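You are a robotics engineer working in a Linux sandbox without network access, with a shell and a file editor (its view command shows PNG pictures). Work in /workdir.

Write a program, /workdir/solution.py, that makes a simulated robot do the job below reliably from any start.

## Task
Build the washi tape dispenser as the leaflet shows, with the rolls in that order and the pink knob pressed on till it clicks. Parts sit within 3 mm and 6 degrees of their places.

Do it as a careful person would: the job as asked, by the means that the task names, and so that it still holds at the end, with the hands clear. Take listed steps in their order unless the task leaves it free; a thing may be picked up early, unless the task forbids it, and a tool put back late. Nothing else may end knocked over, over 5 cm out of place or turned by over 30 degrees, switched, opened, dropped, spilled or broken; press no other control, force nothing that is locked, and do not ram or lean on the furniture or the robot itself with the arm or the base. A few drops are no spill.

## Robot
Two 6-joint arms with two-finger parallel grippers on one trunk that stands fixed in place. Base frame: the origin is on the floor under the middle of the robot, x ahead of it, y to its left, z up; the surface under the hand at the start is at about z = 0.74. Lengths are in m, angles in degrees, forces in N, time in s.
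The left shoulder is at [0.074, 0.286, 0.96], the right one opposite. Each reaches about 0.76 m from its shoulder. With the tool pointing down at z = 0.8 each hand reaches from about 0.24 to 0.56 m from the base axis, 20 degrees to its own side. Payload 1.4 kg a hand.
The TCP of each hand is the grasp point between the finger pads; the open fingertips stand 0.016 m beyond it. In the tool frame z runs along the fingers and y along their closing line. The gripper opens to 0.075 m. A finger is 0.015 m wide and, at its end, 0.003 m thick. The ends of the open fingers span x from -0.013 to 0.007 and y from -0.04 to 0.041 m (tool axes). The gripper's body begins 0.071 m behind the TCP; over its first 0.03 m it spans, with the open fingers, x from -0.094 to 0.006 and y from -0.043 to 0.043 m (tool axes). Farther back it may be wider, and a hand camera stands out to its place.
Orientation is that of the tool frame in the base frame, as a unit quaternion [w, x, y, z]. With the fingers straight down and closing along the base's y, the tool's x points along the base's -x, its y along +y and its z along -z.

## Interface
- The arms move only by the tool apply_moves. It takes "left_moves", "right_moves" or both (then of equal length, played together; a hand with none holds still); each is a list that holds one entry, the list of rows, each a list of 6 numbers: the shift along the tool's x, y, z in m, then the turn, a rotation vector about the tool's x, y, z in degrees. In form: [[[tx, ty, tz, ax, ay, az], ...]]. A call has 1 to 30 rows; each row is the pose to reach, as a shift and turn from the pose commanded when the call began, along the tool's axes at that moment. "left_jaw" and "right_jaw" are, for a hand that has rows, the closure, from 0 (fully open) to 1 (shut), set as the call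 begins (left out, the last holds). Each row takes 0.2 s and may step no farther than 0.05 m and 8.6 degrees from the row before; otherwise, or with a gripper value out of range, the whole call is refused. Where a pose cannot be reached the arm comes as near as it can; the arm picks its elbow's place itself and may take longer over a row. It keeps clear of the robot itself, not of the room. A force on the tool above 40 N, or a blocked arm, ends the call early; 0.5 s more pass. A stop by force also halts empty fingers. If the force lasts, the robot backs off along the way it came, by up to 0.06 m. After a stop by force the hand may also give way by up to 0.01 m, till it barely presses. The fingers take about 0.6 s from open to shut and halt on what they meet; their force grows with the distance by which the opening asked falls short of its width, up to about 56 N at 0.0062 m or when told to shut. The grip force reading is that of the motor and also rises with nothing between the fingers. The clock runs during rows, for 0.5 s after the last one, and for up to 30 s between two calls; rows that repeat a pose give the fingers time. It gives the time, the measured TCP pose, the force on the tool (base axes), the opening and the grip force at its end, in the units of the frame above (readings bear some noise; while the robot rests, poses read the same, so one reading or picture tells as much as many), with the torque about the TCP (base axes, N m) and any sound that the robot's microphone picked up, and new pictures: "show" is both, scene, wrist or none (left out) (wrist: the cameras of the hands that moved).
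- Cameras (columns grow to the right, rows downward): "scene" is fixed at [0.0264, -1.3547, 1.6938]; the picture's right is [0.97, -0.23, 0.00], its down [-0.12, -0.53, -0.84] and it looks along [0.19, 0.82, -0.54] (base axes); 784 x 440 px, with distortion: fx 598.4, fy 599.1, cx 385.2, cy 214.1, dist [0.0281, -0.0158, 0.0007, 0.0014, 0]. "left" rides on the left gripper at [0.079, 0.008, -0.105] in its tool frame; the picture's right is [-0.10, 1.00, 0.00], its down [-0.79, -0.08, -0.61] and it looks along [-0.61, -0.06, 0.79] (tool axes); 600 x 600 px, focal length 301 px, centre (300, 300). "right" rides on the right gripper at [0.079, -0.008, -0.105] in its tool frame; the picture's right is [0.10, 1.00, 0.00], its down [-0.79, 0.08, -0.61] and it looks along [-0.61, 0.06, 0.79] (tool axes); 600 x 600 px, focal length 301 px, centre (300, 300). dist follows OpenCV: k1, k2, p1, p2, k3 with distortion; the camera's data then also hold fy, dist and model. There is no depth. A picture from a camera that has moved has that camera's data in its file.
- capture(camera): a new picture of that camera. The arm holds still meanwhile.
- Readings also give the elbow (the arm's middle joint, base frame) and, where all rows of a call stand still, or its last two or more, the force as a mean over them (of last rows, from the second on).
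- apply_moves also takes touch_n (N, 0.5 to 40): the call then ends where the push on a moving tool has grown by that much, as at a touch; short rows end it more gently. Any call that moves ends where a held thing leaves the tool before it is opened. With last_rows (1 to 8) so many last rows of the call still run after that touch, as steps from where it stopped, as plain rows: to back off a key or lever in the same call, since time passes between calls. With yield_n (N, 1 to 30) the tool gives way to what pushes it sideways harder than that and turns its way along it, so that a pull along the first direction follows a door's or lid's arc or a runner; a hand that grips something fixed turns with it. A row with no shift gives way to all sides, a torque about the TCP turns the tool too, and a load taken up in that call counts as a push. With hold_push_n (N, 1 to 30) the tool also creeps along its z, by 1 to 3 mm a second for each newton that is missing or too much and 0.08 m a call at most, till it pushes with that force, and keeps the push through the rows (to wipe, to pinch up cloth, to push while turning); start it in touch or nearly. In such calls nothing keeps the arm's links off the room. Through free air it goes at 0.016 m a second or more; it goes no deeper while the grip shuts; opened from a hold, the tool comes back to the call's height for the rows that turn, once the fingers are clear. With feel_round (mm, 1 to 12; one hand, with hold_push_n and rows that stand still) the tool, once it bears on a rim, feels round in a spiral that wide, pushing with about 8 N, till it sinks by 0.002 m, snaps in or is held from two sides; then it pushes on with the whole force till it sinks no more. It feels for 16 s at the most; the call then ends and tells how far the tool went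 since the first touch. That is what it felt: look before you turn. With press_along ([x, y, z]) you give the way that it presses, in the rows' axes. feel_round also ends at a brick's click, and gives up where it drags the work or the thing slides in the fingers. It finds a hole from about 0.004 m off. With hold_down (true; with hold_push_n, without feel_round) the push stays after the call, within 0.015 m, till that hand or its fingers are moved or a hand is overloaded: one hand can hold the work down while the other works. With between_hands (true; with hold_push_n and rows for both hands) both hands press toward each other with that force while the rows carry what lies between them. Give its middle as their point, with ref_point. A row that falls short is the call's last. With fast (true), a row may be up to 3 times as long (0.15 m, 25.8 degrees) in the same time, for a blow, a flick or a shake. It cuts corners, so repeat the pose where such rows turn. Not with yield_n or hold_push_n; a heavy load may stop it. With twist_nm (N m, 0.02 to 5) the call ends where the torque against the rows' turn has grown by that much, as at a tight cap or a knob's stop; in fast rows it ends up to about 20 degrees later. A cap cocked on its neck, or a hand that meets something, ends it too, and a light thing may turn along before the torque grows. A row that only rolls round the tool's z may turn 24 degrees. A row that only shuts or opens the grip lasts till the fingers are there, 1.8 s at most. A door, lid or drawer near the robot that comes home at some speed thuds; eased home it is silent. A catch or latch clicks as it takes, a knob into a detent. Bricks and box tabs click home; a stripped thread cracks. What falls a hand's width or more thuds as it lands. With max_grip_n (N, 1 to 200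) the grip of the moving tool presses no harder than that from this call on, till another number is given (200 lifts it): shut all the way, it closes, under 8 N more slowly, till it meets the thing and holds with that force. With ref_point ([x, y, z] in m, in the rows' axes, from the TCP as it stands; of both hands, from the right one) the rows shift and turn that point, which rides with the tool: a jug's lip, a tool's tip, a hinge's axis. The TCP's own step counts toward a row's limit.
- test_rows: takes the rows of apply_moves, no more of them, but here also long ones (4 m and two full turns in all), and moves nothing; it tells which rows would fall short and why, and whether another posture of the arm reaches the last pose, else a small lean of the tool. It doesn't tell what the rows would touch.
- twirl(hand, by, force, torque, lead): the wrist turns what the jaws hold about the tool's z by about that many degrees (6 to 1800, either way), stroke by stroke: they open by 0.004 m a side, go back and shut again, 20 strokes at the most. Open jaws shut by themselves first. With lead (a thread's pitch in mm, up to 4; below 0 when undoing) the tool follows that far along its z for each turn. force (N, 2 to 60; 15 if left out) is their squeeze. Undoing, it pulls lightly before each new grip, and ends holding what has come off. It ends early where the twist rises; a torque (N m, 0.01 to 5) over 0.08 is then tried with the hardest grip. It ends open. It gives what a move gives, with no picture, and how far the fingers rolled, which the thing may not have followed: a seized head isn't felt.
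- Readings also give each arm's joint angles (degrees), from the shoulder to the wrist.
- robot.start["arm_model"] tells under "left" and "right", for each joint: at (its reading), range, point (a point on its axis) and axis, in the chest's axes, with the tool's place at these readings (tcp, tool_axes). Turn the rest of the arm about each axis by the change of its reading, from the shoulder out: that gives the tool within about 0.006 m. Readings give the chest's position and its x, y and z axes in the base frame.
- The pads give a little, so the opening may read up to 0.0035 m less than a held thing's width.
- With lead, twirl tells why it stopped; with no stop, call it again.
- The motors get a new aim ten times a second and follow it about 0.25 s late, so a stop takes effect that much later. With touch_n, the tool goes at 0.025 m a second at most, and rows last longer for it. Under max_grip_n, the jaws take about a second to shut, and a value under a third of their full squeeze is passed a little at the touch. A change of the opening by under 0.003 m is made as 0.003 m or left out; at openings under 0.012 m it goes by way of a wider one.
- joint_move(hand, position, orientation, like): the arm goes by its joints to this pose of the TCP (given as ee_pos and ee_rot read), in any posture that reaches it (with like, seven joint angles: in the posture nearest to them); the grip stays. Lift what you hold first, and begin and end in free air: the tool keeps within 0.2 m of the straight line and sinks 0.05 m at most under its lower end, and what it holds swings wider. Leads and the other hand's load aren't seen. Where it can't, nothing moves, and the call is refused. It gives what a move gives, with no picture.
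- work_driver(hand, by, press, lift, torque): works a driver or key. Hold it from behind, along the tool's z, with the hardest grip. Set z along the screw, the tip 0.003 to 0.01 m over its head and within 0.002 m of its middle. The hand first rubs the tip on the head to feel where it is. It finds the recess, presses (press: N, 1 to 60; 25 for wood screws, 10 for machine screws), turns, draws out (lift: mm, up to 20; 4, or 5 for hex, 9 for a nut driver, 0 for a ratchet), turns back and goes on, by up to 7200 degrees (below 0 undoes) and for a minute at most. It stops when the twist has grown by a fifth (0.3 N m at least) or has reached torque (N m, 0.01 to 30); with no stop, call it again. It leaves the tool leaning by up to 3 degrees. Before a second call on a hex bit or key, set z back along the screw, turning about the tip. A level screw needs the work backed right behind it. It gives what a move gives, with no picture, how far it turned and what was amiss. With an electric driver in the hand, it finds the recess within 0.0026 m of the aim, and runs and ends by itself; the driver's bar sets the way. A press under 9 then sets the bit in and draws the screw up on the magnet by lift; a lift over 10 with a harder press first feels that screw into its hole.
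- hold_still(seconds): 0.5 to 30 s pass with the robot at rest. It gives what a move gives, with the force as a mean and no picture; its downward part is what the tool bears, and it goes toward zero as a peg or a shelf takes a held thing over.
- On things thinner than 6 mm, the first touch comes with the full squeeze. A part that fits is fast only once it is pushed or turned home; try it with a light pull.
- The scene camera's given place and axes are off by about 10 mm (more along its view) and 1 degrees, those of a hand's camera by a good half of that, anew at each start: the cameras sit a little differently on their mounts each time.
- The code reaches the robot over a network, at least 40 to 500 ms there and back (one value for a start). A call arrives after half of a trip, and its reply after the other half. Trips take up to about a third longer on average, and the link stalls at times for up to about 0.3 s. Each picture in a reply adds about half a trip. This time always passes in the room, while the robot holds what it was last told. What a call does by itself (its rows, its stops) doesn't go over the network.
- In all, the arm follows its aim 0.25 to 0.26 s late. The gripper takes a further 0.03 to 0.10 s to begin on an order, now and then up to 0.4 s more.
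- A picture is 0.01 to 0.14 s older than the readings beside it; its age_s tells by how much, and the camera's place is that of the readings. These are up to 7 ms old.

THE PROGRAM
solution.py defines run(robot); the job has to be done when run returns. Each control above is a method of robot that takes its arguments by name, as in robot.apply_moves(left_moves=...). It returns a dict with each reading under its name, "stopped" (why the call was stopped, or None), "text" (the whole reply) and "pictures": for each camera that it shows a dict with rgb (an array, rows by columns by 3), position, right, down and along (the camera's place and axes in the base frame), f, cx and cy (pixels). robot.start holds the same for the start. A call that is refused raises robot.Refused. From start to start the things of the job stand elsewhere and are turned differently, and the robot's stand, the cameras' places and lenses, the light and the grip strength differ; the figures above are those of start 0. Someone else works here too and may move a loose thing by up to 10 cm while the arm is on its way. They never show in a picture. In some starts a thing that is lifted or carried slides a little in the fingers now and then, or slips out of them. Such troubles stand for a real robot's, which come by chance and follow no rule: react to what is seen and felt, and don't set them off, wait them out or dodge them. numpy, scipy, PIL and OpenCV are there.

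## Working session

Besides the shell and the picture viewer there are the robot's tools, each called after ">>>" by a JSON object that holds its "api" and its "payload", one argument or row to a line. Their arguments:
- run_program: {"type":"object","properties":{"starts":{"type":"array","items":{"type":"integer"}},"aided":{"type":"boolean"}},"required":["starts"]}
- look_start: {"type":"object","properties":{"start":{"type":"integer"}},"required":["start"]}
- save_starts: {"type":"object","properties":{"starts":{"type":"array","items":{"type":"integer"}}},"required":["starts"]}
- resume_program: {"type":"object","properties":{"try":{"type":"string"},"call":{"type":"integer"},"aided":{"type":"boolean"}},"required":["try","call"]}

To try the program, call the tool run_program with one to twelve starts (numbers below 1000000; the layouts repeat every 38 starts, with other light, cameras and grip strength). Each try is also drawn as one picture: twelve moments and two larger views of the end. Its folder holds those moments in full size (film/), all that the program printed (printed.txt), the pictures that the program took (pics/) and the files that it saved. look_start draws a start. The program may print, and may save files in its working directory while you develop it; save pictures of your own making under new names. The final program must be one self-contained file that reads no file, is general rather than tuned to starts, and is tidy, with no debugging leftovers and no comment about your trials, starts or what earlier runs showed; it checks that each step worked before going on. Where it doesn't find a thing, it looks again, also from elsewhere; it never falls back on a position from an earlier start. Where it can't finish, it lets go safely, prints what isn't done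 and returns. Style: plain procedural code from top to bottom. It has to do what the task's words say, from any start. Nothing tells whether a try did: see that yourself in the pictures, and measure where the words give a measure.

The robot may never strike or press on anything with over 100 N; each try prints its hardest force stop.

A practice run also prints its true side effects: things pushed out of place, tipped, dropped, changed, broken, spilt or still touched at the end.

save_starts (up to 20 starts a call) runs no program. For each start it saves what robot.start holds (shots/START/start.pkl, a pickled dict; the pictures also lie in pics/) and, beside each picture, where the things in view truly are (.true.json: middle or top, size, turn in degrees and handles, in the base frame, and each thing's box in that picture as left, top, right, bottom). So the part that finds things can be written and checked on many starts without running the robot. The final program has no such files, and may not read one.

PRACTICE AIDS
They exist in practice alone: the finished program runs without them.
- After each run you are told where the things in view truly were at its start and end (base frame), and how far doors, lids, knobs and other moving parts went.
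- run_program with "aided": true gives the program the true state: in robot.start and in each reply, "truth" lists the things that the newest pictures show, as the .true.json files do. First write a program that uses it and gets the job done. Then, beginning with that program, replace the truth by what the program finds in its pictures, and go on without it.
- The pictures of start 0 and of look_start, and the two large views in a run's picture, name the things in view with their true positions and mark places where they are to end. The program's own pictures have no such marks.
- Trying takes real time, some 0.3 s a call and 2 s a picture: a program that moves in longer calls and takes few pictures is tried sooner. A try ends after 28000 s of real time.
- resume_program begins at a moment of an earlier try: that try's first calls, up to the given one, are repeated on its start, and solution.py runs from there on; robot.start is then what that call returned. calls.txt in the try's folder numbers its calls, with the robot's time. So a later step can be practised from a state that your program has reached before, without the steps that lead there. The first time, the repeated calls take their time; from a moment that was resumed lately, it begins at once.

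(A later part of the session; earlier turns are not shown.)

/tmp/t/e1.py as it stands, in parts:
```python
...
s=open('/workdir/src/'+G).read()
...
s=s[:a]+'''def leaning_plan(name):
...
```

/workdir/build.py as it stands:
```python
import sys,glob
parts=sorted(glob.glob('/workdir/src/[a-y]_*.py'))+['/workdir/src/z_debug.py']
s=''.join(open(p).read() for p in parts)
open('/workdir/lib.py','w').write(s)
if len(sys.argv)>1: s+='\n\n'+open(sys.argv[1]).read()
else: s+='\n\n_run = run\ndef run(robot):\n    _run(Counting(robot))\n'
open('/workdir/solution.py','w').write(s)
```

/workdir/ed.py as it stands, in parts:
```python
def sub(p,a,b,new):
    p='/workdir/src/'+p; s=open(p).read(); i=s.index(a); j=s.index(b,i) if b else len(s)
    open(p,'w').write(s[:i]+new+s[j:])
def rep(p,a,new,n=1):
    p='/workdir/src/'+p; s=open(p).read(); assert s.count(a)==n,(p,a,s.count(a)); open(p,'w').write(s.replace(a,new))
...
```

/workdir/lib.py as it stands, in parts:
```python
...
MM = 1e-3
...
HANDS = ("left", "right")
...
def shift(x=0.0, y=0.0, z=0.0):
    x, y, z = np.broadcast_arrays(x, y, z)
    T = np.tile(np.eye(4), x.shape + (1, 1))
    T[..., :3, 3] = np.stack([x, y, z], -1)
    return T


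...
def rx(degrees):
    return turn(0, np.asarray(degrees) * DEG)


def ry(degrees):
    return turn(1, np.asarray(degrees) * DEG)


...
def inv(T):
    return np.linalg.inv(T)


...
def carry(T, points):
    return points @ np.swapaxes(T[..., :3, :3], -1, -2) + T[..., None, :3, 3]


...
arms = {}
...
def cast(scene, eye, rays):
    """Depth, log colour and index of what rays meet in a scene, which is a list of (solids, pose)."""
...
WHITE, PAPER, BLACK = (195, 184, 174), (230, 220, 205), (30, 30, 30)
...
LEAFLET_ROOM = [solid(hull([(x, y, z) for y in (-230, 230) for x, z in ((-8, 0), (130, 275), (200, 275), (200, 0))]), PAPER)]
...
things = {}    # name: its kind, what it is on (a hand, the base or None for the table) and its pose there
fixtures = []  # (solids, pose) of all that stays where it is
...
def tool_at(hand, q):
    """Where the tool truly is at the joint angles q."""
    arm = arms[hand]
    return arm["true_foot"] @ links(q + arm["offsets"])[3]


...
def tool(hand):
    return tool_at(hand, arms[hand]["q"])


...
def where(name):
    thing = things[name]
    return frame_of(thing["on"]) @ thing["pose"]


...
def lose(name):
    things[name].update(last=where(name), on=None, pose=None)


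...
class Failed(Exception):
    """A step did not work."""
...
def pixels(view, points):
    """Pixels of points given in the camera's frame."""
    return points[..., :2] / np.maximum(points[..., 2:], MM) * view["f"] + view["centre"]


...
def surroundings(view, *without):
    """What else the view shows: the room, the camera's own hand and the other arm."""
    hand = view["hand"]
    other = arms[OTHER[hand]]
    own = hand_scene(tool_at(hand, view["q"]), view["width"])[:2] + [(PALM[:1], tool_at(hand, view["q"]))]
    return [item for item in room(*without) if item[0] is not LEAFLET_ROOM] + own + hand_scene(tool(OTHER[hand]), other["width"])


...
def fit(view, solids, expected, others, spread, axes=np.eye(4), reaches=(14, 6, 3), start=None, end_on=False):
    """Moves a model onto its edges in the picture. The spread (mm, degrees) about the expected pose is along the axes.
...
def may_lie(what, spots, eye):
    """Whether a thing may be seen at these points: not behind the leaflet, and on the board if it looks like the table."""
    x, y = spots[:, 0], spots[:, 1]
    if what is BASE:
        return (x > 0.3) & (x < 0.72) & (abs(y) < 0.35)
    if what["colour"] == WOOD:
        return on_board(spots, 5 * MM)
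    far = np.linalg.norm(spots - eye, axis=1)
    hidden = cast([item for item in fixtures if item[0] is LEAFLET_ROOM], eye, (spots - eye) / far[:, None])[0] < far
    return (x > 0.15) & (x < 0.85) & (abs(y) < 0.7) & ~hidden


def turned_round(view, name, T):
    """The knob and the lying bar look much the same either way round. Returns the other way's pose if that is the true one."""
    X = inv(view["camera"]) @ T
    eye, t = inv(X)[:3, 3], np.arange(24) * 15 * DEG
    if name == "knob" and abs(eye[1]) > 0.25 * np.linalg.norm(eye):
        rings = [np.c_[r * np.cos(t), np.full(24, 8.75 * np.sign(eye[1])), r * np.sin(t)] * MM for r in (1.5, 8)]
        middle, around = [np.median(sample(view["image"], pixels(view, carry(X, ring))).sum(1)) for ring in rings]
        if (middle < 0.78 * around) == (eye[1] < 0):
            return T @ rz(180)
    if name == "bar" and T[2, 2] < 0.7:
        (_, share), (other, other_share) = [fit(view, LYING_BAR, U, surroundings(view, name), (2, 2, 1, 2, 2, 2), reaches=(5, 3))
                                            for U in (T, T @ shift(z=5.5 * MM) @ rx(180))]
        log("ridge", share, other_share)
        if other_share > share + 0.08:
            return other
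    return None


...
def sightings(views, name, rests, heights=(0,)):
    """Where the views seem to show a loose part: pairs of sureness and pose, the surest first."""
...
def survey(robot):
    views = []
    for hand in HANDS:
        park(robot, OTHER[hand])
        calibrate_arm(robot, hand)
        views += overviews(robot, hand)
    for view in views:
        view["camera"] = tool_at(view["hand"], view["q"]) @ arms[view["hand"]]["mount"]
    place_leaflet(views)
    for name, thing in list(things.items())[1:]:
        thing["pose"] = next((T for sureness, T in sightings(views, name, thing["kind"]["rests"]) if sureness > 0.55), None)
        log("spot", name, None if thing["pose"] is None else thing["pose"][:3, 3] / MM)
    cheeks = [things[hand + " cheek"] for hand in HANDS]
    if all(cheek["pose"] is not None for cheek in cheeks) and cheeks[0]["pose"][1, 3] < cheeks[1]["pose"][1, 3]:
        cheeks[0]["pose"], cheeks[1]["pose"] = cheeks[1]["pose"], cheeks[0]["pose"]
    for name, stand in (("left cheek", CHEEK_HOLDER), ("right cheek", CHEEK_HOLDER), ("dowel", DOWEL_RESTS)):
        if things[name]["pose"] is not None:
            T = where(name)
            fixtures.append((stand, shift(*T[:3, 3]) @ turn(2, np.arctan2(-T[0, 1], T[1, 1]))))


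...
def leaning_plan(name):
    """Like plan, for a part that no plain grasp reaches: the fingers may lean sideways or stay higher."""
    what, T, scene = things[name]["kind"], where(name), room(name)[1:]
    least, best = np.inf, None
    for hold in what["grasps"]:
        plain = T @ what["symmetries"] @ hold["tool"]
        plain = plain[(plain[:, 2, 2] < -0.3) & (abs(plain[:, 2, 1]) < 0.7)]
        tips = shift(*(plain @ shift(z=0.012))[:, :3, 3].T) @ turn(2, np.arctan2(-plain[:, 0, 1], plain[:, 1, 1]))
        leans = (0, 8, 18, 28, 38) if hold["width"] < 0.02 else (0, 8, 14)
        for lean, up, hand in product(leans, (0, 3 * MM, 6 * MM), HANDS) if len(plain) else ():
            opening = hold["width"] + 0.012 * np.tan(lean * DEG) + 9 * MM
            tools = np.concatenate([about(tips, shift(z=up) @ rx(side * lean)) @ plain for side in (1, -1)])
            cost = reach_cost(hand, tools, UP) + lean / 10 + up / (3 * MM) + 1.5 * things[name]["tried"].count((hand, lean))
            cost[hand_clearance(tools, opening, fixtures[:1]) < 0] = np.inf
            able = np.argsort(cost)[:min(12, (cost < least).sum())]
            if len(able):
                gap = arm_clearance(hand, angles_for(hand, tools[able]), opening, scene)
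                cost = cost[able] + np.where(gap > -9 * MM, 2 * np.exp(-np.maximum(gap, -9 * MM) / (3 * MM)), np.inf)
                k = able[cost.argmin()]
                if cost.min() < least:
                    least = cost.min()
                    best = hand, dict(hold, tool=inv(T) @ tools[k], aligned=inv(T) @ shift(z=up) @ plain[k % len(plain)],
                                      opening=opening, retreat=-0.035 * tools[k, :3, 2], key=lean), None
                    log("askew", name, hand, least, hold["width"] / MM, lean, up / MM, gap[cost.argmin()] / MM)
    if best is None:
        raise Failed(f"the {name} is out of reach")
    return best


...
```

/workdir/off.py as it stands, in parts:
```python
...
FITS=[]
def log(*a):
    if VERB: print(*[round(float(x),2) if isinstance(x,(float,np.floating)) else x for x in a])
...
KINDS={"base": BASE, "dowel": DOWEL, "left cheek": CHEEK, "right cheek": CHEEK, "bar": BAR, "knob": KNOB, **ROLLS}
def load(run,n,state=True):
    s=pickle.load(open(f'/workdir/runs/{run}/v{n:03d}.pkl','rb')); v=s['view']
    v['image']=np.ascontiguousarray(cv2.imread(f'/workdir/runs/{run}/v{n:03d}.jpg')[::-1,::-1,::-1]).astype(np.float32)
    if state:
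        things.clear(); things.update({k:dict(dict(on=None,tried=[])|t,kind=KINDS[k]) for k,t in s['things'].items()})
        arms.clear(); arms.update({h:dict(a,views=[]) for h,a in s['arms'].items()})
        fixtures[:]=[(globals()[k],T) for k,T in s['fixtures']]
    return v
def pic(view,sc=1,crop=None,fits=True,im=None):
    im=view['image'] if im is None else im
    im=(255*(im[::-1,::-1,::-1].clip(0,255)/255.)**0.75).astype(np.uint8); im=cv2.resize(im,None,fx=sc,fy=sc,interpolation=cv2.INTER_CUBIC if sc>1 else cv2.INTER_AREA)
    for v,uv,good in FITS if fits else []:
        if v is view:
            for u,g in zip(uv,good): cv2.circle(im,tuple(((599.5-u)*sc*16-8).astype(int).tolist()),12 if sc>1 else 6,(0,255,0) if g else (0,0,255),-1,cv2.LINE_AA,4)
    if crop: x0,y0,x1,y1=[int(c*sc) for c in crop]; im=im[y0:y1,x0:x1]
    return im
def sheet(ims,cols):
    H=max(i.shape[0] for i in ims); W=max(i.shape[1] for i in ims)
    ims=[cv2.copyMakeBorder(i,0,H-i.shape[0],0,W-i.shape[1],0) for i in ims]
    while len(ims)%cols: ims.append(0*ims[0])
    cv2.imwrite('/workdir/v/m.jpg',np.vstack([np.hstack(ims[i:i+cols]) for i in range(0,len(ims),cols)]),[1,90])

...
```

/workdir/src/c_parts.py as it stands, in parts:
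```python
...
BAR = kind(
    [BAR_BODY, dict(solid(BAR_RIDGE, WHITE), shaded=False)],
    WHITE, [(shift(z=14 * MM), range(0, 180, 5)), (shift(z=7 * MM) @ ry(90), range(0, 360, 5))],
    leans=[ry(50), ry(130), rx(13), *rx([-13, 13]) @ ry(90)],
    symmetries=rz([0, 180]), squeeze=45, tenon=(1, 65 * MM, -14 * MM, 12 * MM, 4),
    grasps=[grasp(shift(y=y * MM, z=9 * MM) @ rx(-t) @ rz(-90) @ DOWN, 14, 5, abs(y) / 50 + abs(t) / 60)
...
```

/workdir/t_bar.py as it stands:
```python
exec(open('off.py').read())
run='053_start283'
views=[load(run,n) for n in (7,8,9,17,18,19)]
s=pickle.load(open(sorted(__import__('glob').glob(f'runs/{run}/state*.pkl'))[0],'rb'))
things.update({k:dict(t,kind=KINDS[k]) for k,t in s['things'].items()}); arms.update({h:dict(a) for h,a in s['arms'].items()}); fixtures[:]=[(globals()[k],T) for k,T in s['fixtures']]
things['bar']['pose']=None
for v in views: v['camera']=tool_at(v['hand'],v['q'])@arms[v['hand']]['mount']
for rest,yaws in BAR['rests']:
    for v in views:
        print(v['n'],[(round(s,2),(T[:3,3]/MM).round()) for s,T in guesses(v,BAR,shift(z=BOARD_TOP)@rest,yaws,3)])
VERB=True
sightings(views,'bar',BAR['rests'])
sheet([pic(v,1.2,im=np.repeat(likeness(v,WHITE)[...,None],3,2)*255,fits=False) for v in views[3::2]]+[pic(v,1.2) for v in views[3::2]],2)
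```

View /workdir/v/m.jpg

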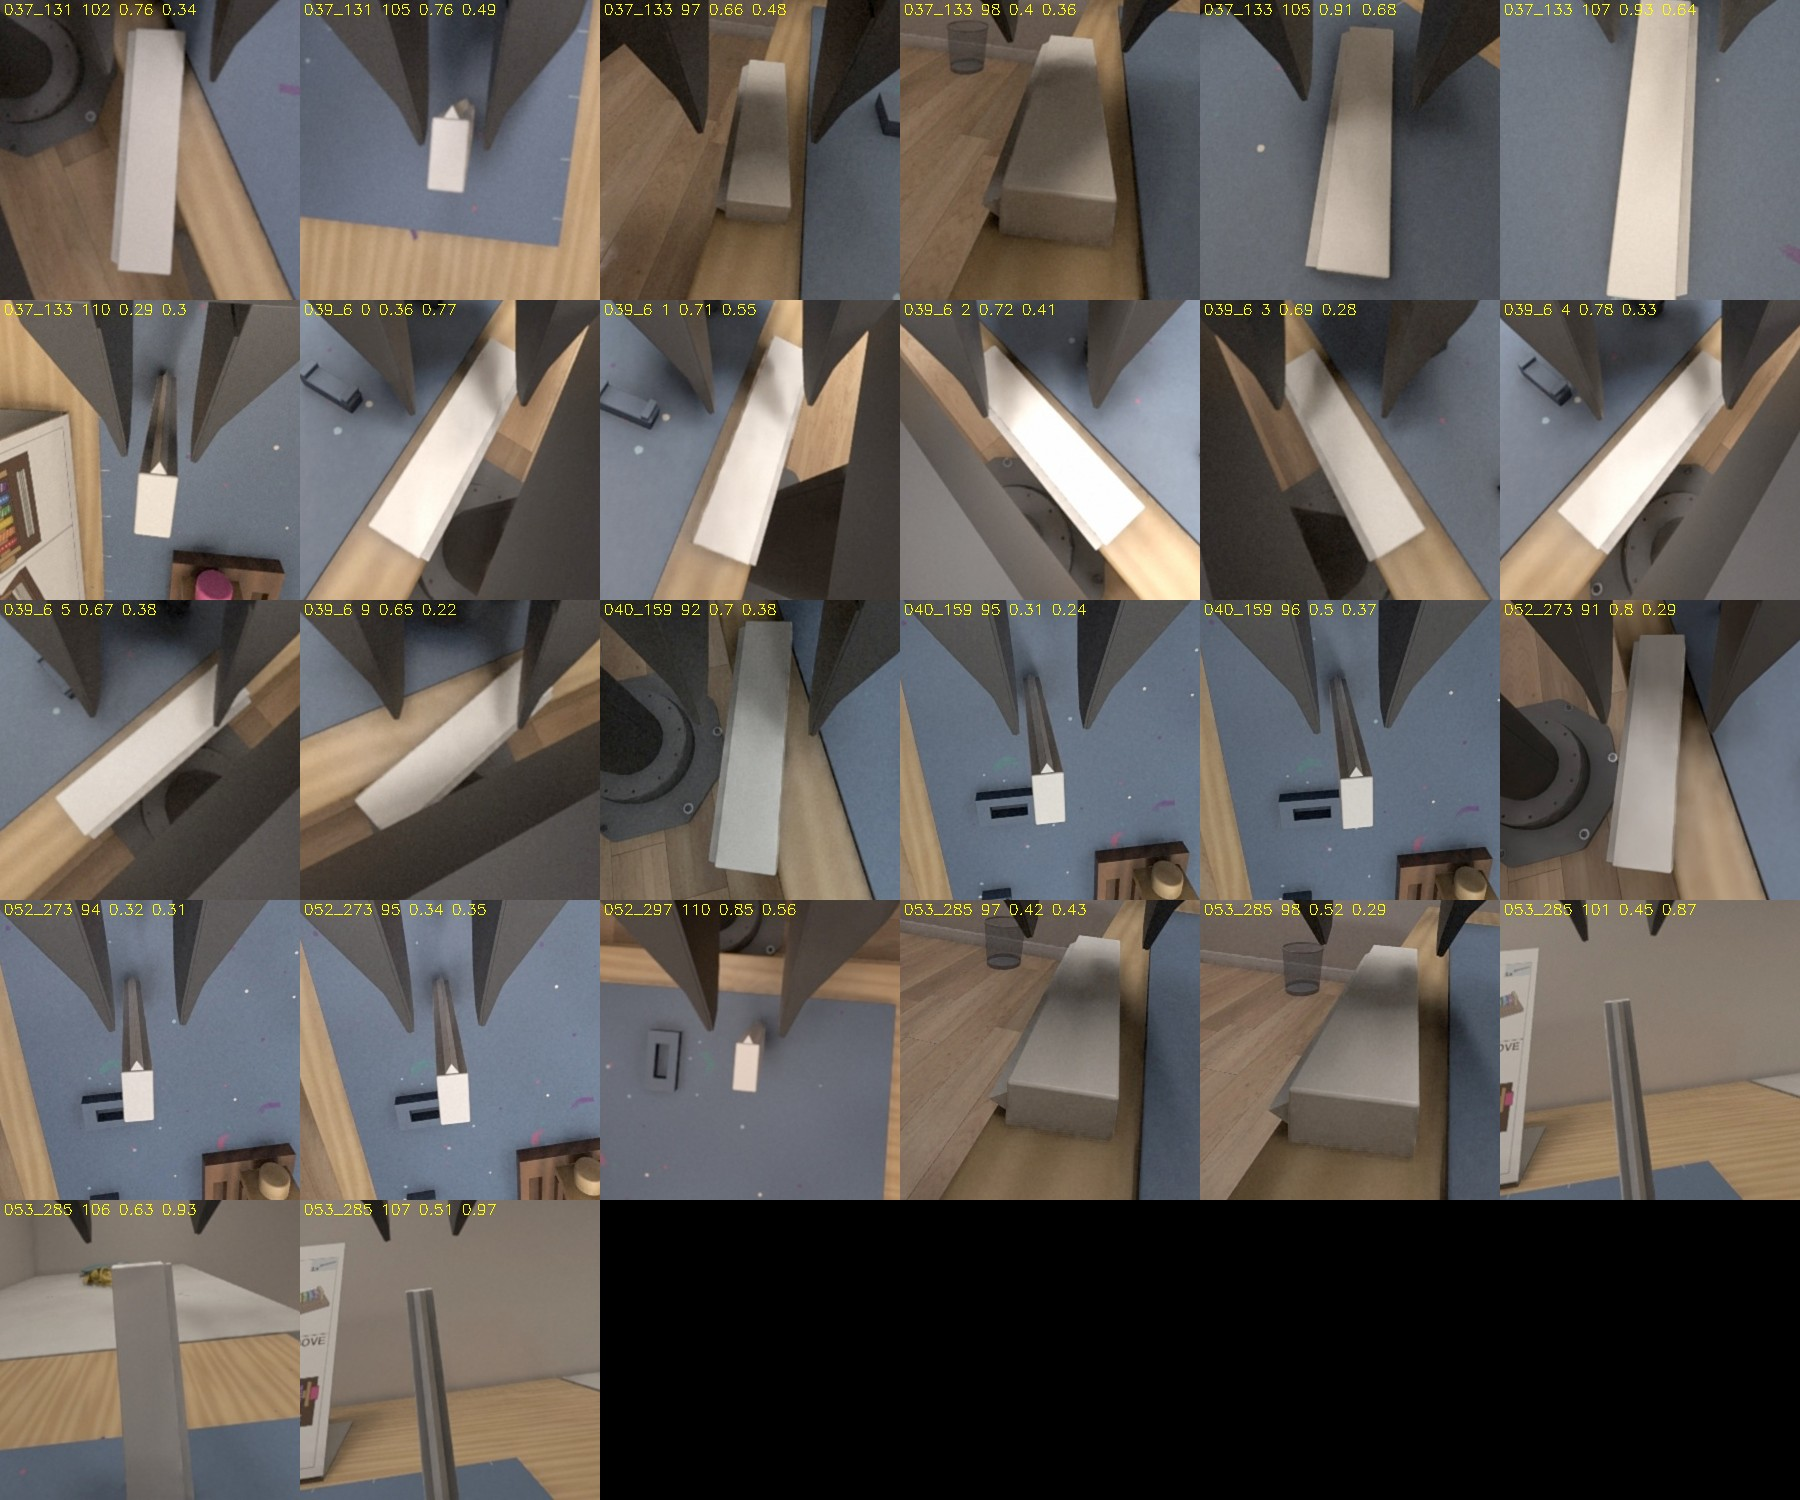

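```bash
cd /workdir && grep -n "LEAFLET\|^BOARD\|^TABLE\|^PLATFORM" src/b_shapes.py; cat > t_ridge2.py <<'E'
exec(open('off.py').read())
import re,glob
ims=[]
for run in ['037_start131','037_start133','040_start159','052_start273','052_start297','053_start285']:
    ns=[int(m) for m in re.findall(r'VIEW (\d+)',open(f'runs/{run}/log.txt').read())]
    for n in ns[-45:]:
        v=load(run,n)
        if things['bar']['on'] in HANDS and things['bar']['on']==v['hand']:
            T=where('bar'); hand=v['hand']; others=surroundings(v,'bar')
            wide=v['width']>0.025
            out=[]
            for U in (T,T@shift(z=5.5*MM*wide)@rx(180)):
                A,a=fit(v,BAR['solids'],U,others,(1.5,0.7,1.5,1,3,1),tool(hand),(4,3))
                B,b=fit(v,BAR['solids'],U,others,(6,0.7,6,1,12,1),tool(hand),(22,16,10,5,3))
                out+=[round(a,2),round(b,2)]
            print(run,n,round(v['width']/MM),round(T[2,1],1),round(T[2,0],1),out)
E
python3 t_ridge2.py; python3 - <<'E'
import pickle
L=pickle.load(open('/workdir/layouts.pkl','rb'))
for k in range(38):
    d=[t for t in L[k] if t['name']=='dowel'][0]['centre']
    b=[t for t in L[k] if t['name']=='tear bar'][0]
    print(k,round((b['centre'][0]-d[0]-.163)*1000),round((b['centre'][1]-d[1])*1000),round(b['yaw']),end=' | ')
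E
```

```text
124:PLATFORM = [solid(box((-100, 158), (-430, 430), (-200, -85)), BLACK)]
125:TABLE = [solid(box((-450, 600), (-800, 800), (-100, -10)), WOOD)]
126:BOARD = [solid(box((-211, 119), (-400, 400), (-10, -4)), SLATE)]
127:LEAFLET = [solid(hull([(x, y, z) for y in (-210, 210) for x, z in ((0, 0), (134, 265), (135, 265), (1, 0))]), PAPER)]
128:LEAFLET_ROOM = [solid(hull([(x, y, z) for y in (-230, 230) for x, z in ((-8, 0), (130, 275), (200, 275), (200, 0))]), PAPER)]
129:BOARD_TOP, BOARD_THICKNESS = 0.746, 6 * MM
037_start131 103 32 -1.0 -0.2 [0.5, 0.48, 0.24, 0.19]
037_start131 104 32 -1.0 -0.0 [0.58, 0.45, 0.24, 0.32]
037_start131 106 13 -0.3 -0.0 [0.45, 0.52, 0.31, 0.42]
037_start131 107 13 -0.1 -0.0 [0.39, 0.43, 0.25, 0.36]
037_start131 108 13 0.0 -0.0 [0.46, 0.54, 0.36, 0.45]
037_start133 99 32 1.0 -0.0 [0.13, 0.49, 0.11, 0.14]
037_start133 100 32 1.0 -0.0 [0.61, 0.6, 0.24, 0.26]
037_start133 106 32 0.0 -1.0 [0.61, 0.6, 0.64, 0.6]
037_start133 108 32 1.0 -0.2 [0.35, 0.37, 0.2, 0.35]
037_start133 109 32 1.0 -0.0 [0.53, 0.53, 0.34, 0.5]
037_start133 111 13 0.1 0.0 [0.83, 0.9, 0.78, 0.83]
037_start133 112 13 -0.1 0.0 [0.64, 0.64, 0.6, 0.67]
037_start133 113 13 -0.0 -0.0 [0.9, 0.91, 0.91, 0.92]
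040_start159 94 32 -1.0 -0.0 [0.35, 0.44, 0.38, 0.44]
040_start159 97 13 -0.2 0.0 [0.85, 0.88, 0.73, 0.78]
040_start159 98 13 0.0 0.0 [0.48, 0.66, 0.49, 0.6]
040_start159 99 13 0.0 0.0 [0.66, 0.81, 0.68, 0.8]
040_start159 100 13 -0.1 0.0 [0.78, 0.78, 0.74, 0.72]
040_start159 101 13 0.1 -0.0 [0.49, 0.62, 0.5, 0.6]
040_start159 102 13 0.0 0.0 [0.72, 0.82, 0.75, 0.82]
040_start159 103 13 -0.1 0.0 [0.75, 0.75, 0.7, 0.71]
040_start159 104 13 0.1 0.0 [0.49, 0.62, 0.51, 0.51]
040_start159 105 13 0.0 -0.0 [0.53, 0.67, 0.53, 0.59]
040_start159 106 13 -0.1 0.0 [0.73, 0.73, 0.69, 0.7]
040_start159 107 13 0.1 0.0 [0.49, 0.57, 0.48, 0.58]
040_start159 108 13 0.0 -0.0 [0.5, 0.5, 0.49, 0.74]
040_start159 109 13 -0.1 0.0 [0.76, 0.76, 0.72, 0.74]
040_start159 110 13 0.1 0.0 [0.47, 0.57, 0.46, 0.58]
040_start159 111 13 0.1 -0.0 [0.5, 0.7, 0.48, 0.73]
040_start159 112 13 -0.1 0.0 [0.73, 0.74, 0.68, 0.69]
040_start159 113 13 0.1 0.0 [0.5, 0.61, 0.48, 0.64]
040_start159 114 13 0.0 -0.0 [0.53, 0.66, 0.55, 0.64]
040_start159 115 13 -0.1 0.0 [0.73, 0.74, 0.72, 0.7]
040_start159 116 13 0.1 0.0 [0.48, 0.63, 0.46, 0.68]
040_start159 117 13 0.0 -0.0 [0.54, 0.67, 0.53, 0.54]
040_start159 118 13 -0.1 0.0 [0.72, 0.71, 0.69, 0.73]
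040_start159 119 13 0.1 0.0 [0.44, 0.48, 0.47, 0.57]
040_start159 120 13 0.0 0.0 [0.57, 0.65, 0.53, 0.61]
040_start159 121 13 -0.1 -0.0 [0.77, 0.78, 0.71, 0.72]
040_start159 122 13 0.1 0.0 [0.48, 0.58, 0.48, 0.57]
040_start159 123 13 0.1 -0.0 [0.59, 0.67, 0.58, 0.76]
040_start159 124 13 -0.2 0.0 [0.74, 0.74, 0.7, 0.69]
040_start159 125 13 0.1 0.0 [0.5, 0.59, 0.48, 0.55]
040_start159 126 13 0.1 -0.0 [0.53, 0.85, 0.54, 0.8]
040_start159 127 13 -0.1 0.0 [0.73, 0.76, 0.68, 0.71]
040_start159 128 13 0.1 0.0 [0.49, 0.49, 0.5, 0.58]
040_start159 129 13 0.1 -0.0 [0.5, 0.83, 0.51, 0.82]
040_start159 130 13 -0.1 0.0 [0.72, 0.73, 0.69, 0.71]
040_start159 131 13 0.1 0.0 [0.47, 0.49, 0.48, 0.5]
040_start159 132 13 0.0 0.0 [0.6, 0.75, 0.63, 0.74]
040_start159 133 13 -0.0 -0.0 [0.49, 0.51, 0.53, 0.53]
040_start159 135 13 -0.1 -0.0 [0.62, 0.92, 0.56, 0.89]
040_start159 136 13 0.1 0.0 [0.49, 0.51, 0.5, 0.52]
040_start159 137 13 0.0 0.0 [0.46, 0.54, 0.5, 0.54]
052_start273 92 32 -1.0 -0.2 [0.28, 0.44, 0.19, 0.15]
052_start273 93 32 -1.0 -0.0 [0.37, 0.56, 0.34, 0.46]
052_start273 96 13 -0.1 -0.0 [0.88, 0.89, 0.81, 0.81]
052_start273 97 13 0.1 0.0 [0.72, 0.72, 0.67, 0.72]
052_start273 98 13 0.0 0.0 [0.94, 0.97, 0.96, 0.94]
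052_start297 111 13 0.3 0.0 [0.84, 0.8, 0.72, 0.74]
052_start297 112 13 0.1 0.0 [0.76, 0.79, 0.66, 0.7]
052_start297 113 13 -0.0 0.0 [0.74, 0.75, 0.89, 0.77]
053_start285 99 32 1.0 0.0 [0.39, 0.87, 0.31, 0.4]
053_start285 100 32 1.0 -0.0 [0.78, 0.78, 0.23, 0.34]
0 -44 171 89 | 1 -101 -1 -90 | 2 -101 -1 -90 | 3 9 -173 -100 | 4 -203 -250 51 | 5 -101 -1 -90 | 6 -234 25 -91 | 7 -245 -123 -109 | 8 -101 -1 -90 | 9 -176 -131 -168 | 10 -152 -222 173 | 11 -99 59 113 | 12 -172 127 -9 | 13 107 -273 16 | 14 -91 59 95 | 15 -85 -128 178 | 16 -103 54 -105 | 17 -252 -251 63 | 18 -72 222 93 | 19 -241 146 96 | 20 -8 -172 -147 | 21 103 180 148 | 22 -76 81 93 | 23 -106 77 103 | 24 -120 -51 88 | 25 -59 180 119 | 26 -221 27 88 | 27 100 152 -32 | 28 -209 -267 65 | 29 111 102 -71 | 30 102 -67 -89 | 31 106 -22 87 | 32 15 127 -11 | 33 -132 246 56 | 34 -34 -228 142 | 35 49 117 5 | 36 -76 121 93 | 37 112 -57 -108 | 
```

```bash
cd /workdir && grep "down bar\|FAILED\|seated bar\|plan bar" runs/040_start159/log.txt | cut -c1-130 | head -30; for r in 049 051 052 053; do grep -c "down bar" runs/${r}_start*/log.txt | awk -F: '{printf "%s ",$2}'; echo; done
```

```text
[346 740s 890r] plan bar right 41 1.37 7.09 [415.   210.   811.     0.   127.28 127.28]
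[362 778s 921r] plan bar left 20 0.3 1.88 None
[382 823s 965r] down bar 0.0 [ 1.02 -0.37  4.45] [-1.3  1.3  1.7]
[391 840s 990r] down bar 0.0 [ 1.21 -0.37  6.34] [-1.3  2.2  2.4]
[400 856s 1014r] down bar 0.5 [ 2.7  -8.23 16.24] [-1.   1.2  3.6]
[408 871s 1035r] down bar -0.5 [ 4.43 -9.   15.65] [-2.   2.4  3.3]
[417 888s 1056r] down bar 0.0 [  4.83 -10.86  16.03] [-1.7  1.7  3.6]
[425 903s 1074r] down bar 1.0 [ 2.99 -8.86 16.2 ] [-2.   1.6  3.6]
[433 918s 1091r] down bar -1.0 [ 3.22 -8.25 16.18] [-2.   1.4  3.1]
[441 933s 1109r] down bar 0.5 [ 1.74 -7.86 15.92] [-2.7  1.9  4.3]
[449 948s 1126r] down bar -0.5 [ 3.28 -8.75 16.62] [-1.6  1.9  4.4]
[457 964s 1141r] down bar 1.5 [ 8.92 -8.5  16.33] [ 0.6 -0.4  4.4]
[466 980s 1158r] down bar -1.5 [  5.05 -11.16  16.05] [-1.3  1.7  3.2]
[475 996s 1175r] down bar 0.0 [ 1.45 -0.11  6.89] [-2.3  2.5  2.9]
[476 998s 1177r] FAILED the bar does not go in
[485 1014s 1192r] plan bar left 28 0.03 2.19 None
[501 1042s 1220r] down bar 0.0 [ 0.18 -0.81  3.77] [-2.5  1.6  1.5]
[504 1046s 1224r] seated bar 0.94 [ 0.28 -1.35 -1.09 -0.48 -0.9   0.18]
1 1 0 1 1 1 1 3 1 0 1 1 
1 1 1 1 1 1 1 1 1 1 1 1 
1 1 1 0 1 1 2 1 1 1 1 1 
1 1 1 1 1 1 0 1 0 1 1 1 
```

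```bash
cd /workdir && python3 - <<'E'
import glob,re
for f in sorted(glob.glob('runs/04[09]_*/log.txt')+glob.glob('runs/05*/log.txt')):
    out=[]
    for l in open(f):
        if 'STATE' in l: break
        if 'sightings' in l:
            m=re.search(r'sightings (.*?) \[(.*)',l); s=re.findall(r'\((?:np.float64\()?([\d.]+)\)?, array',m.group(2))
            out.append((m.group(1),s[:2]))
    if out: print(f.split('/')[1],out)
E
```

```text
040_start153 [('right cheek', ['0.83', '0.34']), ('bar', ['0.8', '0.65'])]
040_start160 [('left cheek', ['0.83', '0.83']), ('right cheek', ['0.83', '0.82'])]
040_start164 [('right cheek', ['0.85', '0.82'])]
040_start165 [('right cheek', ['0.85', '0.81'])]
040_start166 [('right cheek', ['0.83', '0.82']), ('knob', ['0.83', '0.7'])]
040_start167 [('right cheek', ['0.81', '0.79'])]
040_start170 [('right cheek', ['0.85', '0.81'])]
040_start173 [('right cheek', ['0.84', '0.83'])]
049_start215 [('left cheek', ['0.83', '0.82']), ('right cheek', ['0.81', '0.78'])]
049_start218 [('right cheek', ['0.85', '0.82']), ('bar', ['0.84', '0.61'])]
049_start219 [('right cheek', ['0.84', '0.2'])]
049_start221 [('right cheek', ['0.85', '0.83'])]
049_start224 [('right cheek', ['0.85', '0.81'])]
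049_start226 [('right cheek', ['0.84', '0.83'])]
051_start214 [('left cheek', ['0.84', '0.84']), ('right cheek', ['0.84', '0.82'])]
051_start221 [('right cheek', ['0.82', '0.81'])]
051_start224 [('right cheek', ['0.84', '0.8'])]
051_start251 [('right cheek', ['0.84', '0.82'])]
051_start252 [('left cheek', ['0.85', '0.83']), ('right cheek', ['0.83', '0.8']), ('bar', ['0.81', '0.79'])]
051_start258 [('left cheek', ['0.84', '0.84']), ('right cheek', ['0.84', '0.83'])]
051_start260 [('right cheek', ['0.79', '0.78'])]
051_start265 [('right cheek', ['0.82', '0.82'])]
052_start267 [('left cheek', ['0.82', '0.8']), ('right cheek', ['0.82', '0.8'])]
052_start270 [('right cheek', ['0.79', '0.31'])]
052_start273 [('left cheek', ['0.84', '0.82']), ('right cheek', ['0.83', '0.8'])]
052_start274 [('left cheek', ['0.84', '0.84']), ('right cheek', ['0.81', '0.79'])]
052_start275 [('right cheek', ['0.84', '0.81'])]
052_start276 [('left cheek', ['0.85', '0.84']), ('right cheek', ['0.79', '0.79'])]
052_start277 [('right cheek', ['0.83', '0.82'])]
052_start279 [('right cheek', ['0.82', '0.78'])]
052_start297 [('left cheek', ['0.82', '0.82']), ('right cheek', ['0.85', '0.82'])]
053_start251 [('left cheek', ['0.83', '0.83']), ('right cheek', ['0.8', '0.8'])]
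053_start274 [('left cheek', ['0.84', '0.83']), ('right cheek', ['0.83', '0.81'])]
053_start280 [('left cheek', ['0.84', '0.83']), ('right cheek', ['0.83', '0.83']), ('knob', ['0.83', '0.72'])]
053_start281 [('right cheek', ['0.85', '0.8'])]
053_start282 [('right cheek', ['0.84', '0.83'])]
053_start283 [('bar', ['0.68', '0.61'])]
053_start288 [('bar', ['0.7', '0.63'])]
```

```bash
cd /workdir && cp -r src src_053 && cat ed.py && python3 - <<'E'
exec(open('/workdir/ed.py').read())
rep(E,'''    if name == "bar" and T[2, 2] < 0.7:''','''    if name == "bar" and abs(T[2, 0]) > 0.7:''')
rep(E,'''    """Whether a thing may be seen at these points: not behind the leaflet, and on the board if it looks like the table."""''',
'''    """Whether a thing may be seen at these points: not at or behind the leaflet, and on the board if it looks like the table."""''')
rep(E,'''    far = np.linalg.norm(spots - eye, axis=1)
    hidden = cast([item for item in fixtures if item[0] is LEAFLET_ROOM], eye, (spots - eye) / far[:, None])[0] < far
    return (x > 0.15) & (x < 0.85) & (abs(y) < 0.7) & ~hidden''','''    far, leaflet = np.linalg.norm(spots - eye, axis=1), [item for item in fixtures if item[0] is LEAFLET_ROOM]
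    before = cast(leaflet, eye, (spots - eye) / far[:, None])[0] > far + (0.02 if what["colour"] == WHITE else 0)
    return (x > 0.15) & (x < 0.85) & (abs(y) < 0.7) & before''')
rep(C,'''leans=[ry(50), ry(130), rx(13), *rx([-13, 13]) @ ry(90)],''','''leans=[ry(50), ry(130), rx(13), rx(90), *rx([-13, 13]) @ ry(90)],''')
rep(F,'''        thing["pose"] = next((T for sureness, T in sightings(views, name, thing["kind"]["rests"]) if sureness > 0.55), None)
''','''        for sureness, T in sightings(views, name, thing["kind"]["rests"])[:1]:
            thing["pose" if sureness > 0.72 else "last"] = T
''')
rep(G,'''    if best is None:
        raise Failed(f"the {name} is out of reach")''','''    if best is None:
        lose(name)
        raise Failed(f"the {name} is out of reach")''')
E
python3 build.py && python3 t_bar.py | tail -22 | cut -c1-200
```

```text
def sub(p,a,b,new):
    p='/workdir/src/'+p; s=open(p).read(); i=s.index(a); j=s.index(b,i) if b else len(s)
    open(p,'w').write(s[:i]+new+s[j:])
def rep(p,a,new,n=1):
    p='/workdir/src/'+p; s=open(p).read(); assert s.count(a)==n,(p,a,s.count(a)); open(p,'w').write(s.replace(a,new))
A,B,C,D,E,F,G,H='a_math.py b_shapes.py c_parts.py d_world.py e_vision.py f_survey.py g_plan.py h_hands.py'.split()
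9 [(np.float32(0.58), array([641., 203., 747.])), (np.float32(0.58), array([ 634., -193.,  747.])), (np.float32(0.51), array([647., 119., 747.]))]
17 [(np.float32(0.78), array([ 196., -220.,  747.])), (np.float32(0.73), array([839., 610., 747.])), (np.float32(0.56), array([ 636., -131.,  747.]))]
18 [(np.float32(0.82), array([ 770., -660.,  747.])), (np.float32(0.8), array([ 845., -681.,  747.])), (np.float32(0.64), array([ 633., -187.,  747.]))]
19 [(np.float32(0.87), array([ 212., -227.,  747.])), (np.float32(0.8), array([ 670., -669.,  747.])), (np.float32(0.8), array([ 572., -659.,  747.]))]
measure bar 0.37 0.77 0.64 [ 0.02 -0.07 -2.2 ] [-9.28  3.33 -0.11]
measure bar 0.4 0.78 0.64 [-0.88 -0.37 -1.04] [-0.47  0.14  0.48]
measure bar 0.52 0.94 0.59 [ 0.04 -0.37 -2.55] [-7.68 -0.01 -0.07]
measure bar 0.72 0.94 0.69 [-1.09 -7.45 -1.13] [ 1.1  -0.04  1.31]
measure bar 0.29 0.99 0.66 [-0.03 -0.04  2.49] [-7.43  0.09 -0.1 ]
measure bar 0.62 0.98 0.85 [ -4.52 -14.48  -4.38] [ 4.36 -0.2   1.45]
measure bar 0.65 1.0 0.74 [-0.07  0.29  2.27] [ -5.64 -10.92   0.  ]
measure bar 0.61 1.0 0.71 [0.83 1.19 0.88] [-4.37 -6.33  3.41]
measure bar 0.42 1.0 0.8 [-0.06  0.08 -0.66] [0.3  0.7  0.01]
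measure bar 0.46 1.0 0.78 [-1.58  2.46 -2.58] [ 1.35 -2.59 -2.22]
measure bar 0.29 1.0 1.0 [0.01 0.11 0.55] [-3.53 -3.03 -0.15]
measure bar 0.68 0.93 1.0 [10.58 17.75 -4.39] [-3.71  0.24  3.92]
measure bar 0.14 0.48 0.99 [-0.    0.06  8.85] [ 3.87 -5.74  0.01]
measure bar 0.34 1.0 1.0 [ 0.1   0.01 -5.11] [-8.45 -0.03 -0.19]
measure bar 0.26 1.0 0.93 [-7.47 -5.88 -2.78] [-2.64  3.46  0.3 ]
measure bar 0.15 0.8 1.0 [-0.15 -0.12  0.45] [-4.99  5.49 -0.15]
measure bar 0.03 0.95 1.0 [-0.    0.   -1.69] [0.97 0.85 0.01]
sightings bar [(0.65, array([641., 111., 754.])), (np.float64(0.63), array([637., 172., 755.])), (0.6, array([ 205., -230.,  751.])), (0.54, array([632., -34., 755.]))]
```

```bash
cd /workdir && grep "leaflet\|calibrated" runs/053_start283/log.txt | tail -2; grep -h "leaflet" runs/05*/log.txt | cut -d']' -f2 | awk '{print $2,$3,$4,$5,$6,$7,$8}' | tr -d '[' | awk '{printf "%s/%s/%s  ", $1,$2,$6}'; python3 - <<'E'
exec(open('/workdir/off.py').read())
run='053_start283'
views=[load(run,n) for n in (7,8,9,17,18,19)]
s=pickle.load(open(sorted(__import__('glob').glob(f'runs/{run}/state*.pkl'))[0],'rb'))
things.update({k:dict(t,kind=KINDS[k]) for k,t in s['things'].items()}); arms.update({h:dict(a) for h,a in s['arms'].items()}); fixtures[:]=[(globals()[k],T) for k,T in s['fixtures']]
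for v in views:
    v['camera']=tool_at(v['hand'],v['q'])@arms[v['hand']]['mount']
    T=fixtures[3][1]; pts=np.array([(0,y,0) for y in range(-210,211,10)]+[(134*k/20,y,265*k/20) for k in range(21) for y in (-210,210)])*MM
    FITS.append((v,pixels(v,carry(inv(v['camera'])@T,pts)),np.ones(len(pts),bool)))
sheet([pic(v,1) for v in views],3)
E
```

```text
[41 96s 92r] calibrated 0.59 [474.65   9.89 746.  ]
[47 108s 105r] leaflet [185.   0.  -6.   0.   0.  -0.]
210./40./12.  150./-110./-4.  175./40./6.  205./100./6.  160./70./4.  160./-20./0.  205./-60./10.  210./40./12.  200./-60./8.  200./-50./12.  215./-20./-6.  220./-80./-6.  205./10./0.  185./-80./-2.  200./-120./8.  150./-10./-2.  185./0./0.  205./-80./-8.  185./-30./-2.  210./130./-10.  185./130./-2.  180./60./-0.  190./-20./6.  150./-110./-4.  205./-60./10.  150./-10./-2.  205./-70./-8.  220./-60./0.  160./60./6.  190./-50./-10.  185./0./-0.  205./-30./-12.  145./-20./2.  155./-20./0.  205./30./0.  195./-80./2.  
```

View /workdir/v/m.jpg

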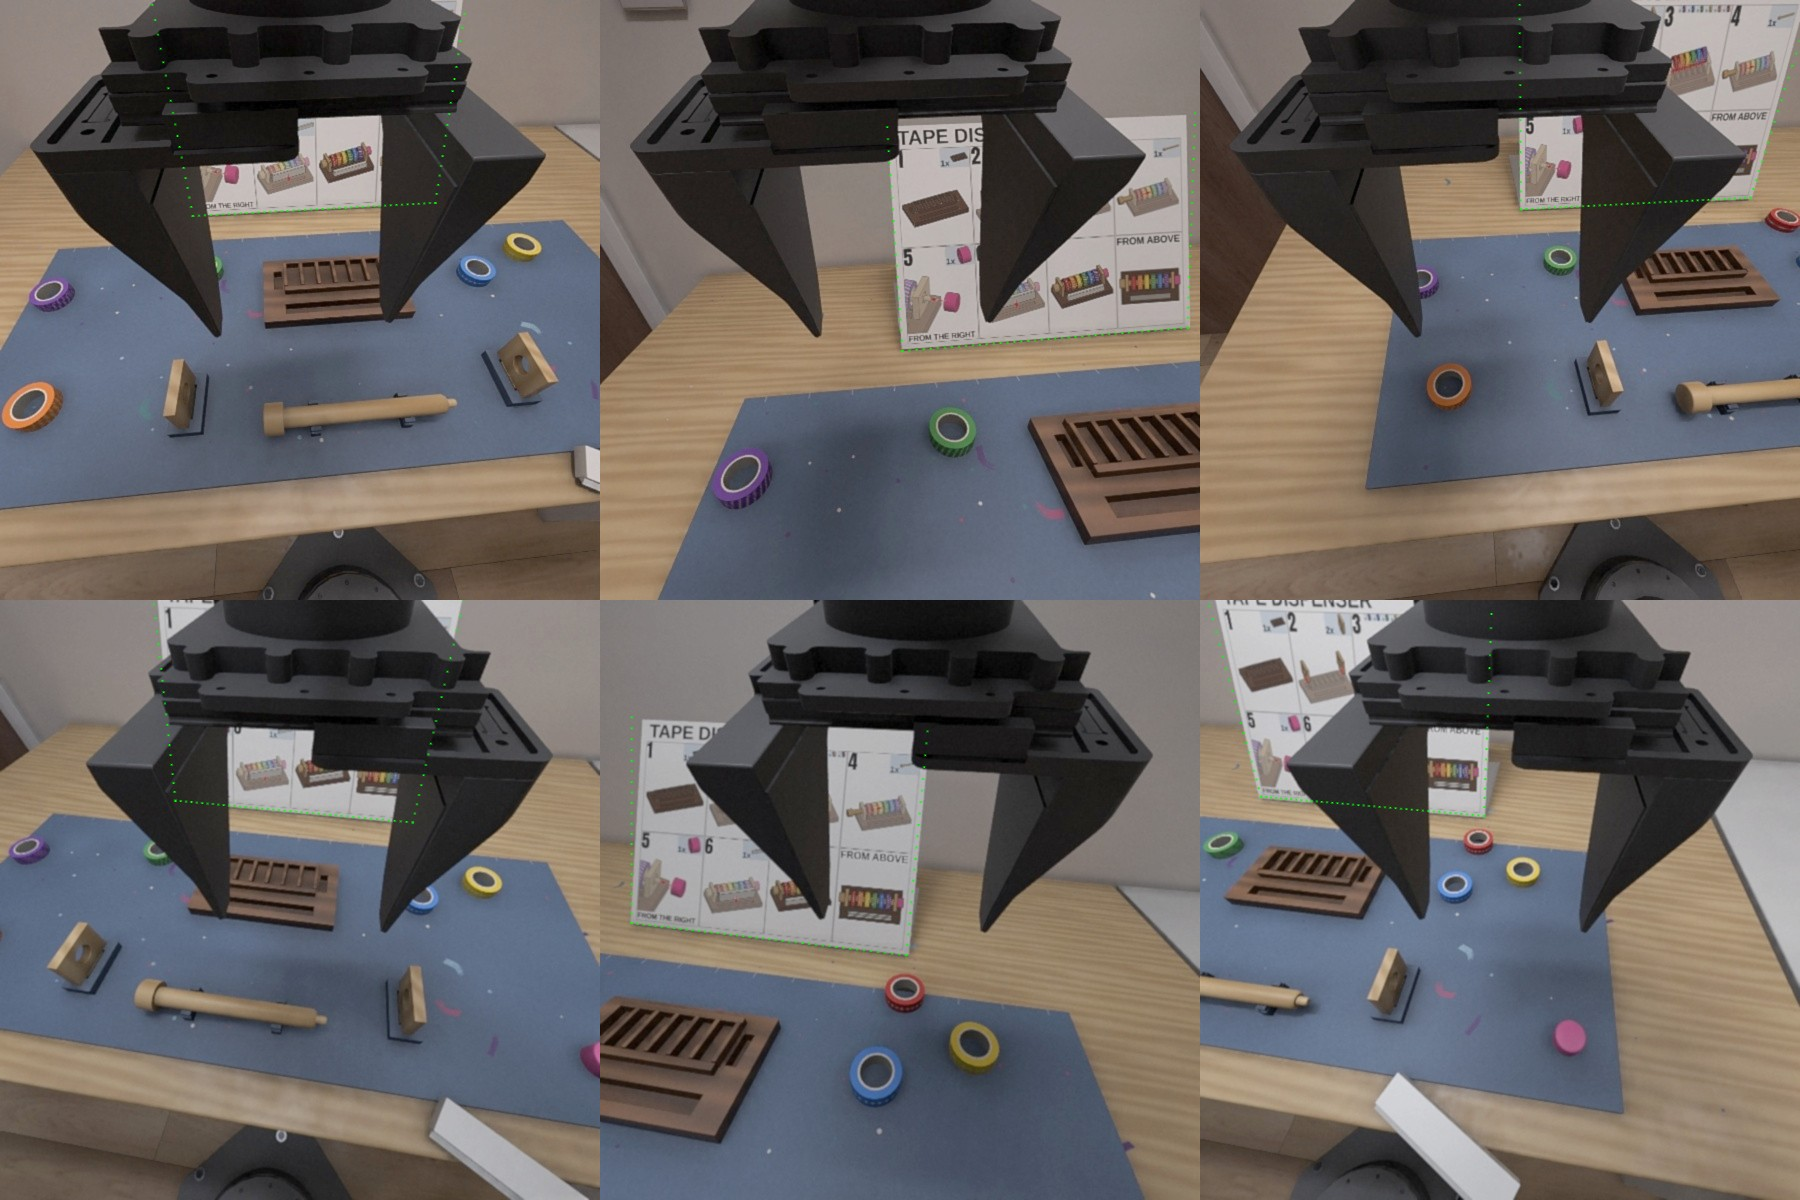

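```bash
cd /workdir && python3 - <<'E'
exec(open('/workdir/ed.py').read())
rep(E,'''    """Whether a thing may be seen at these points: not at or behind the leaflet, and on the board if it looks like the table."""''',
'''    """Whether a thing may be seen at these points: not against the leaflet, and on the board if it looks like the table."""''')
sub(E,'''    far, leaflet = np.linalg.norm''','''

def turned_round''','''    rays = spots + [0, 0, 0.02 * (what["colour"] == WHITE)] - eye
    to_leaflet = cast([item for item in fixtures if item[0] is LEAFLET_ROOM], eye, rays / np.linalg.norm(rays, axis=1, keepdims=True))[0]
    return (x > 0.15) & (x < 0.85) & (abs(y) < 0.7) & (to_leaflet > 2)
''')
E
grep -n "def cast" -A22 src/b_shapes.py; python3 build.py && python3 t_bar.py | tail -1 | cut -c1-200
```

```text
80:def cast(scene, eye, rays):
81-    """Depth, log colour and index of what rays meet in a scene, which is a list of (solids, pose)."""
82-    depth, owner = np.full(len(rays), np.inf), np.full(len(rays), -1)
83-    colour = np.tile(np.log(WOOD), (len(rays), 1))
84-    for index, (solids, T) in enumerate(scene):
85-        R = T[:3, :3]
86-        start, ways = R.T @ (eye - T[:3, 3]), rays @ R
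87-        for body in solids:
88-            to = body["middle"] - start
89-            i = np.flatnonzero(to @ to - (ways @ to) ** 2 < body["radius"] ** 2)
90-            if not len(i):
91-                continue
92-            t, leave, face, _ = passage(body, start, ways[i])
93-            normal = body["A"][face]
94-            for hole in body["holes"]:
95-                t0, t1, _, face = passage(hole, start, ways[i], 1e-6)
96-                through = (t0 <= t) & (t < t1)
97-                t, normal = np.where(through, t1, t), np.where(through[:, None], -hole["A"][face], normal)
98-            hit = (t > 0) & (t < leave) & (t < depth[i])
99-            light = np.interp(normal[hit] @ R[2], [-1, 0, 1], [0.35, 0.48, 1]) if body["shaded"] else 1
100-            depth[i[hit]], owner[i[hit]] = t[hit], index
101-            colour[i[hit]] = body["colour"] + np.log(light)[..., None]
102-    return depth, colour, owner
sightings bar [(0.6, array([ 205., -230.,  751.])), (0.34, array([838., 631., 747.])), (0.29, array([ 614., -585.,  754.])), (0.15, array([ 765., -655.,  747.]))]
```

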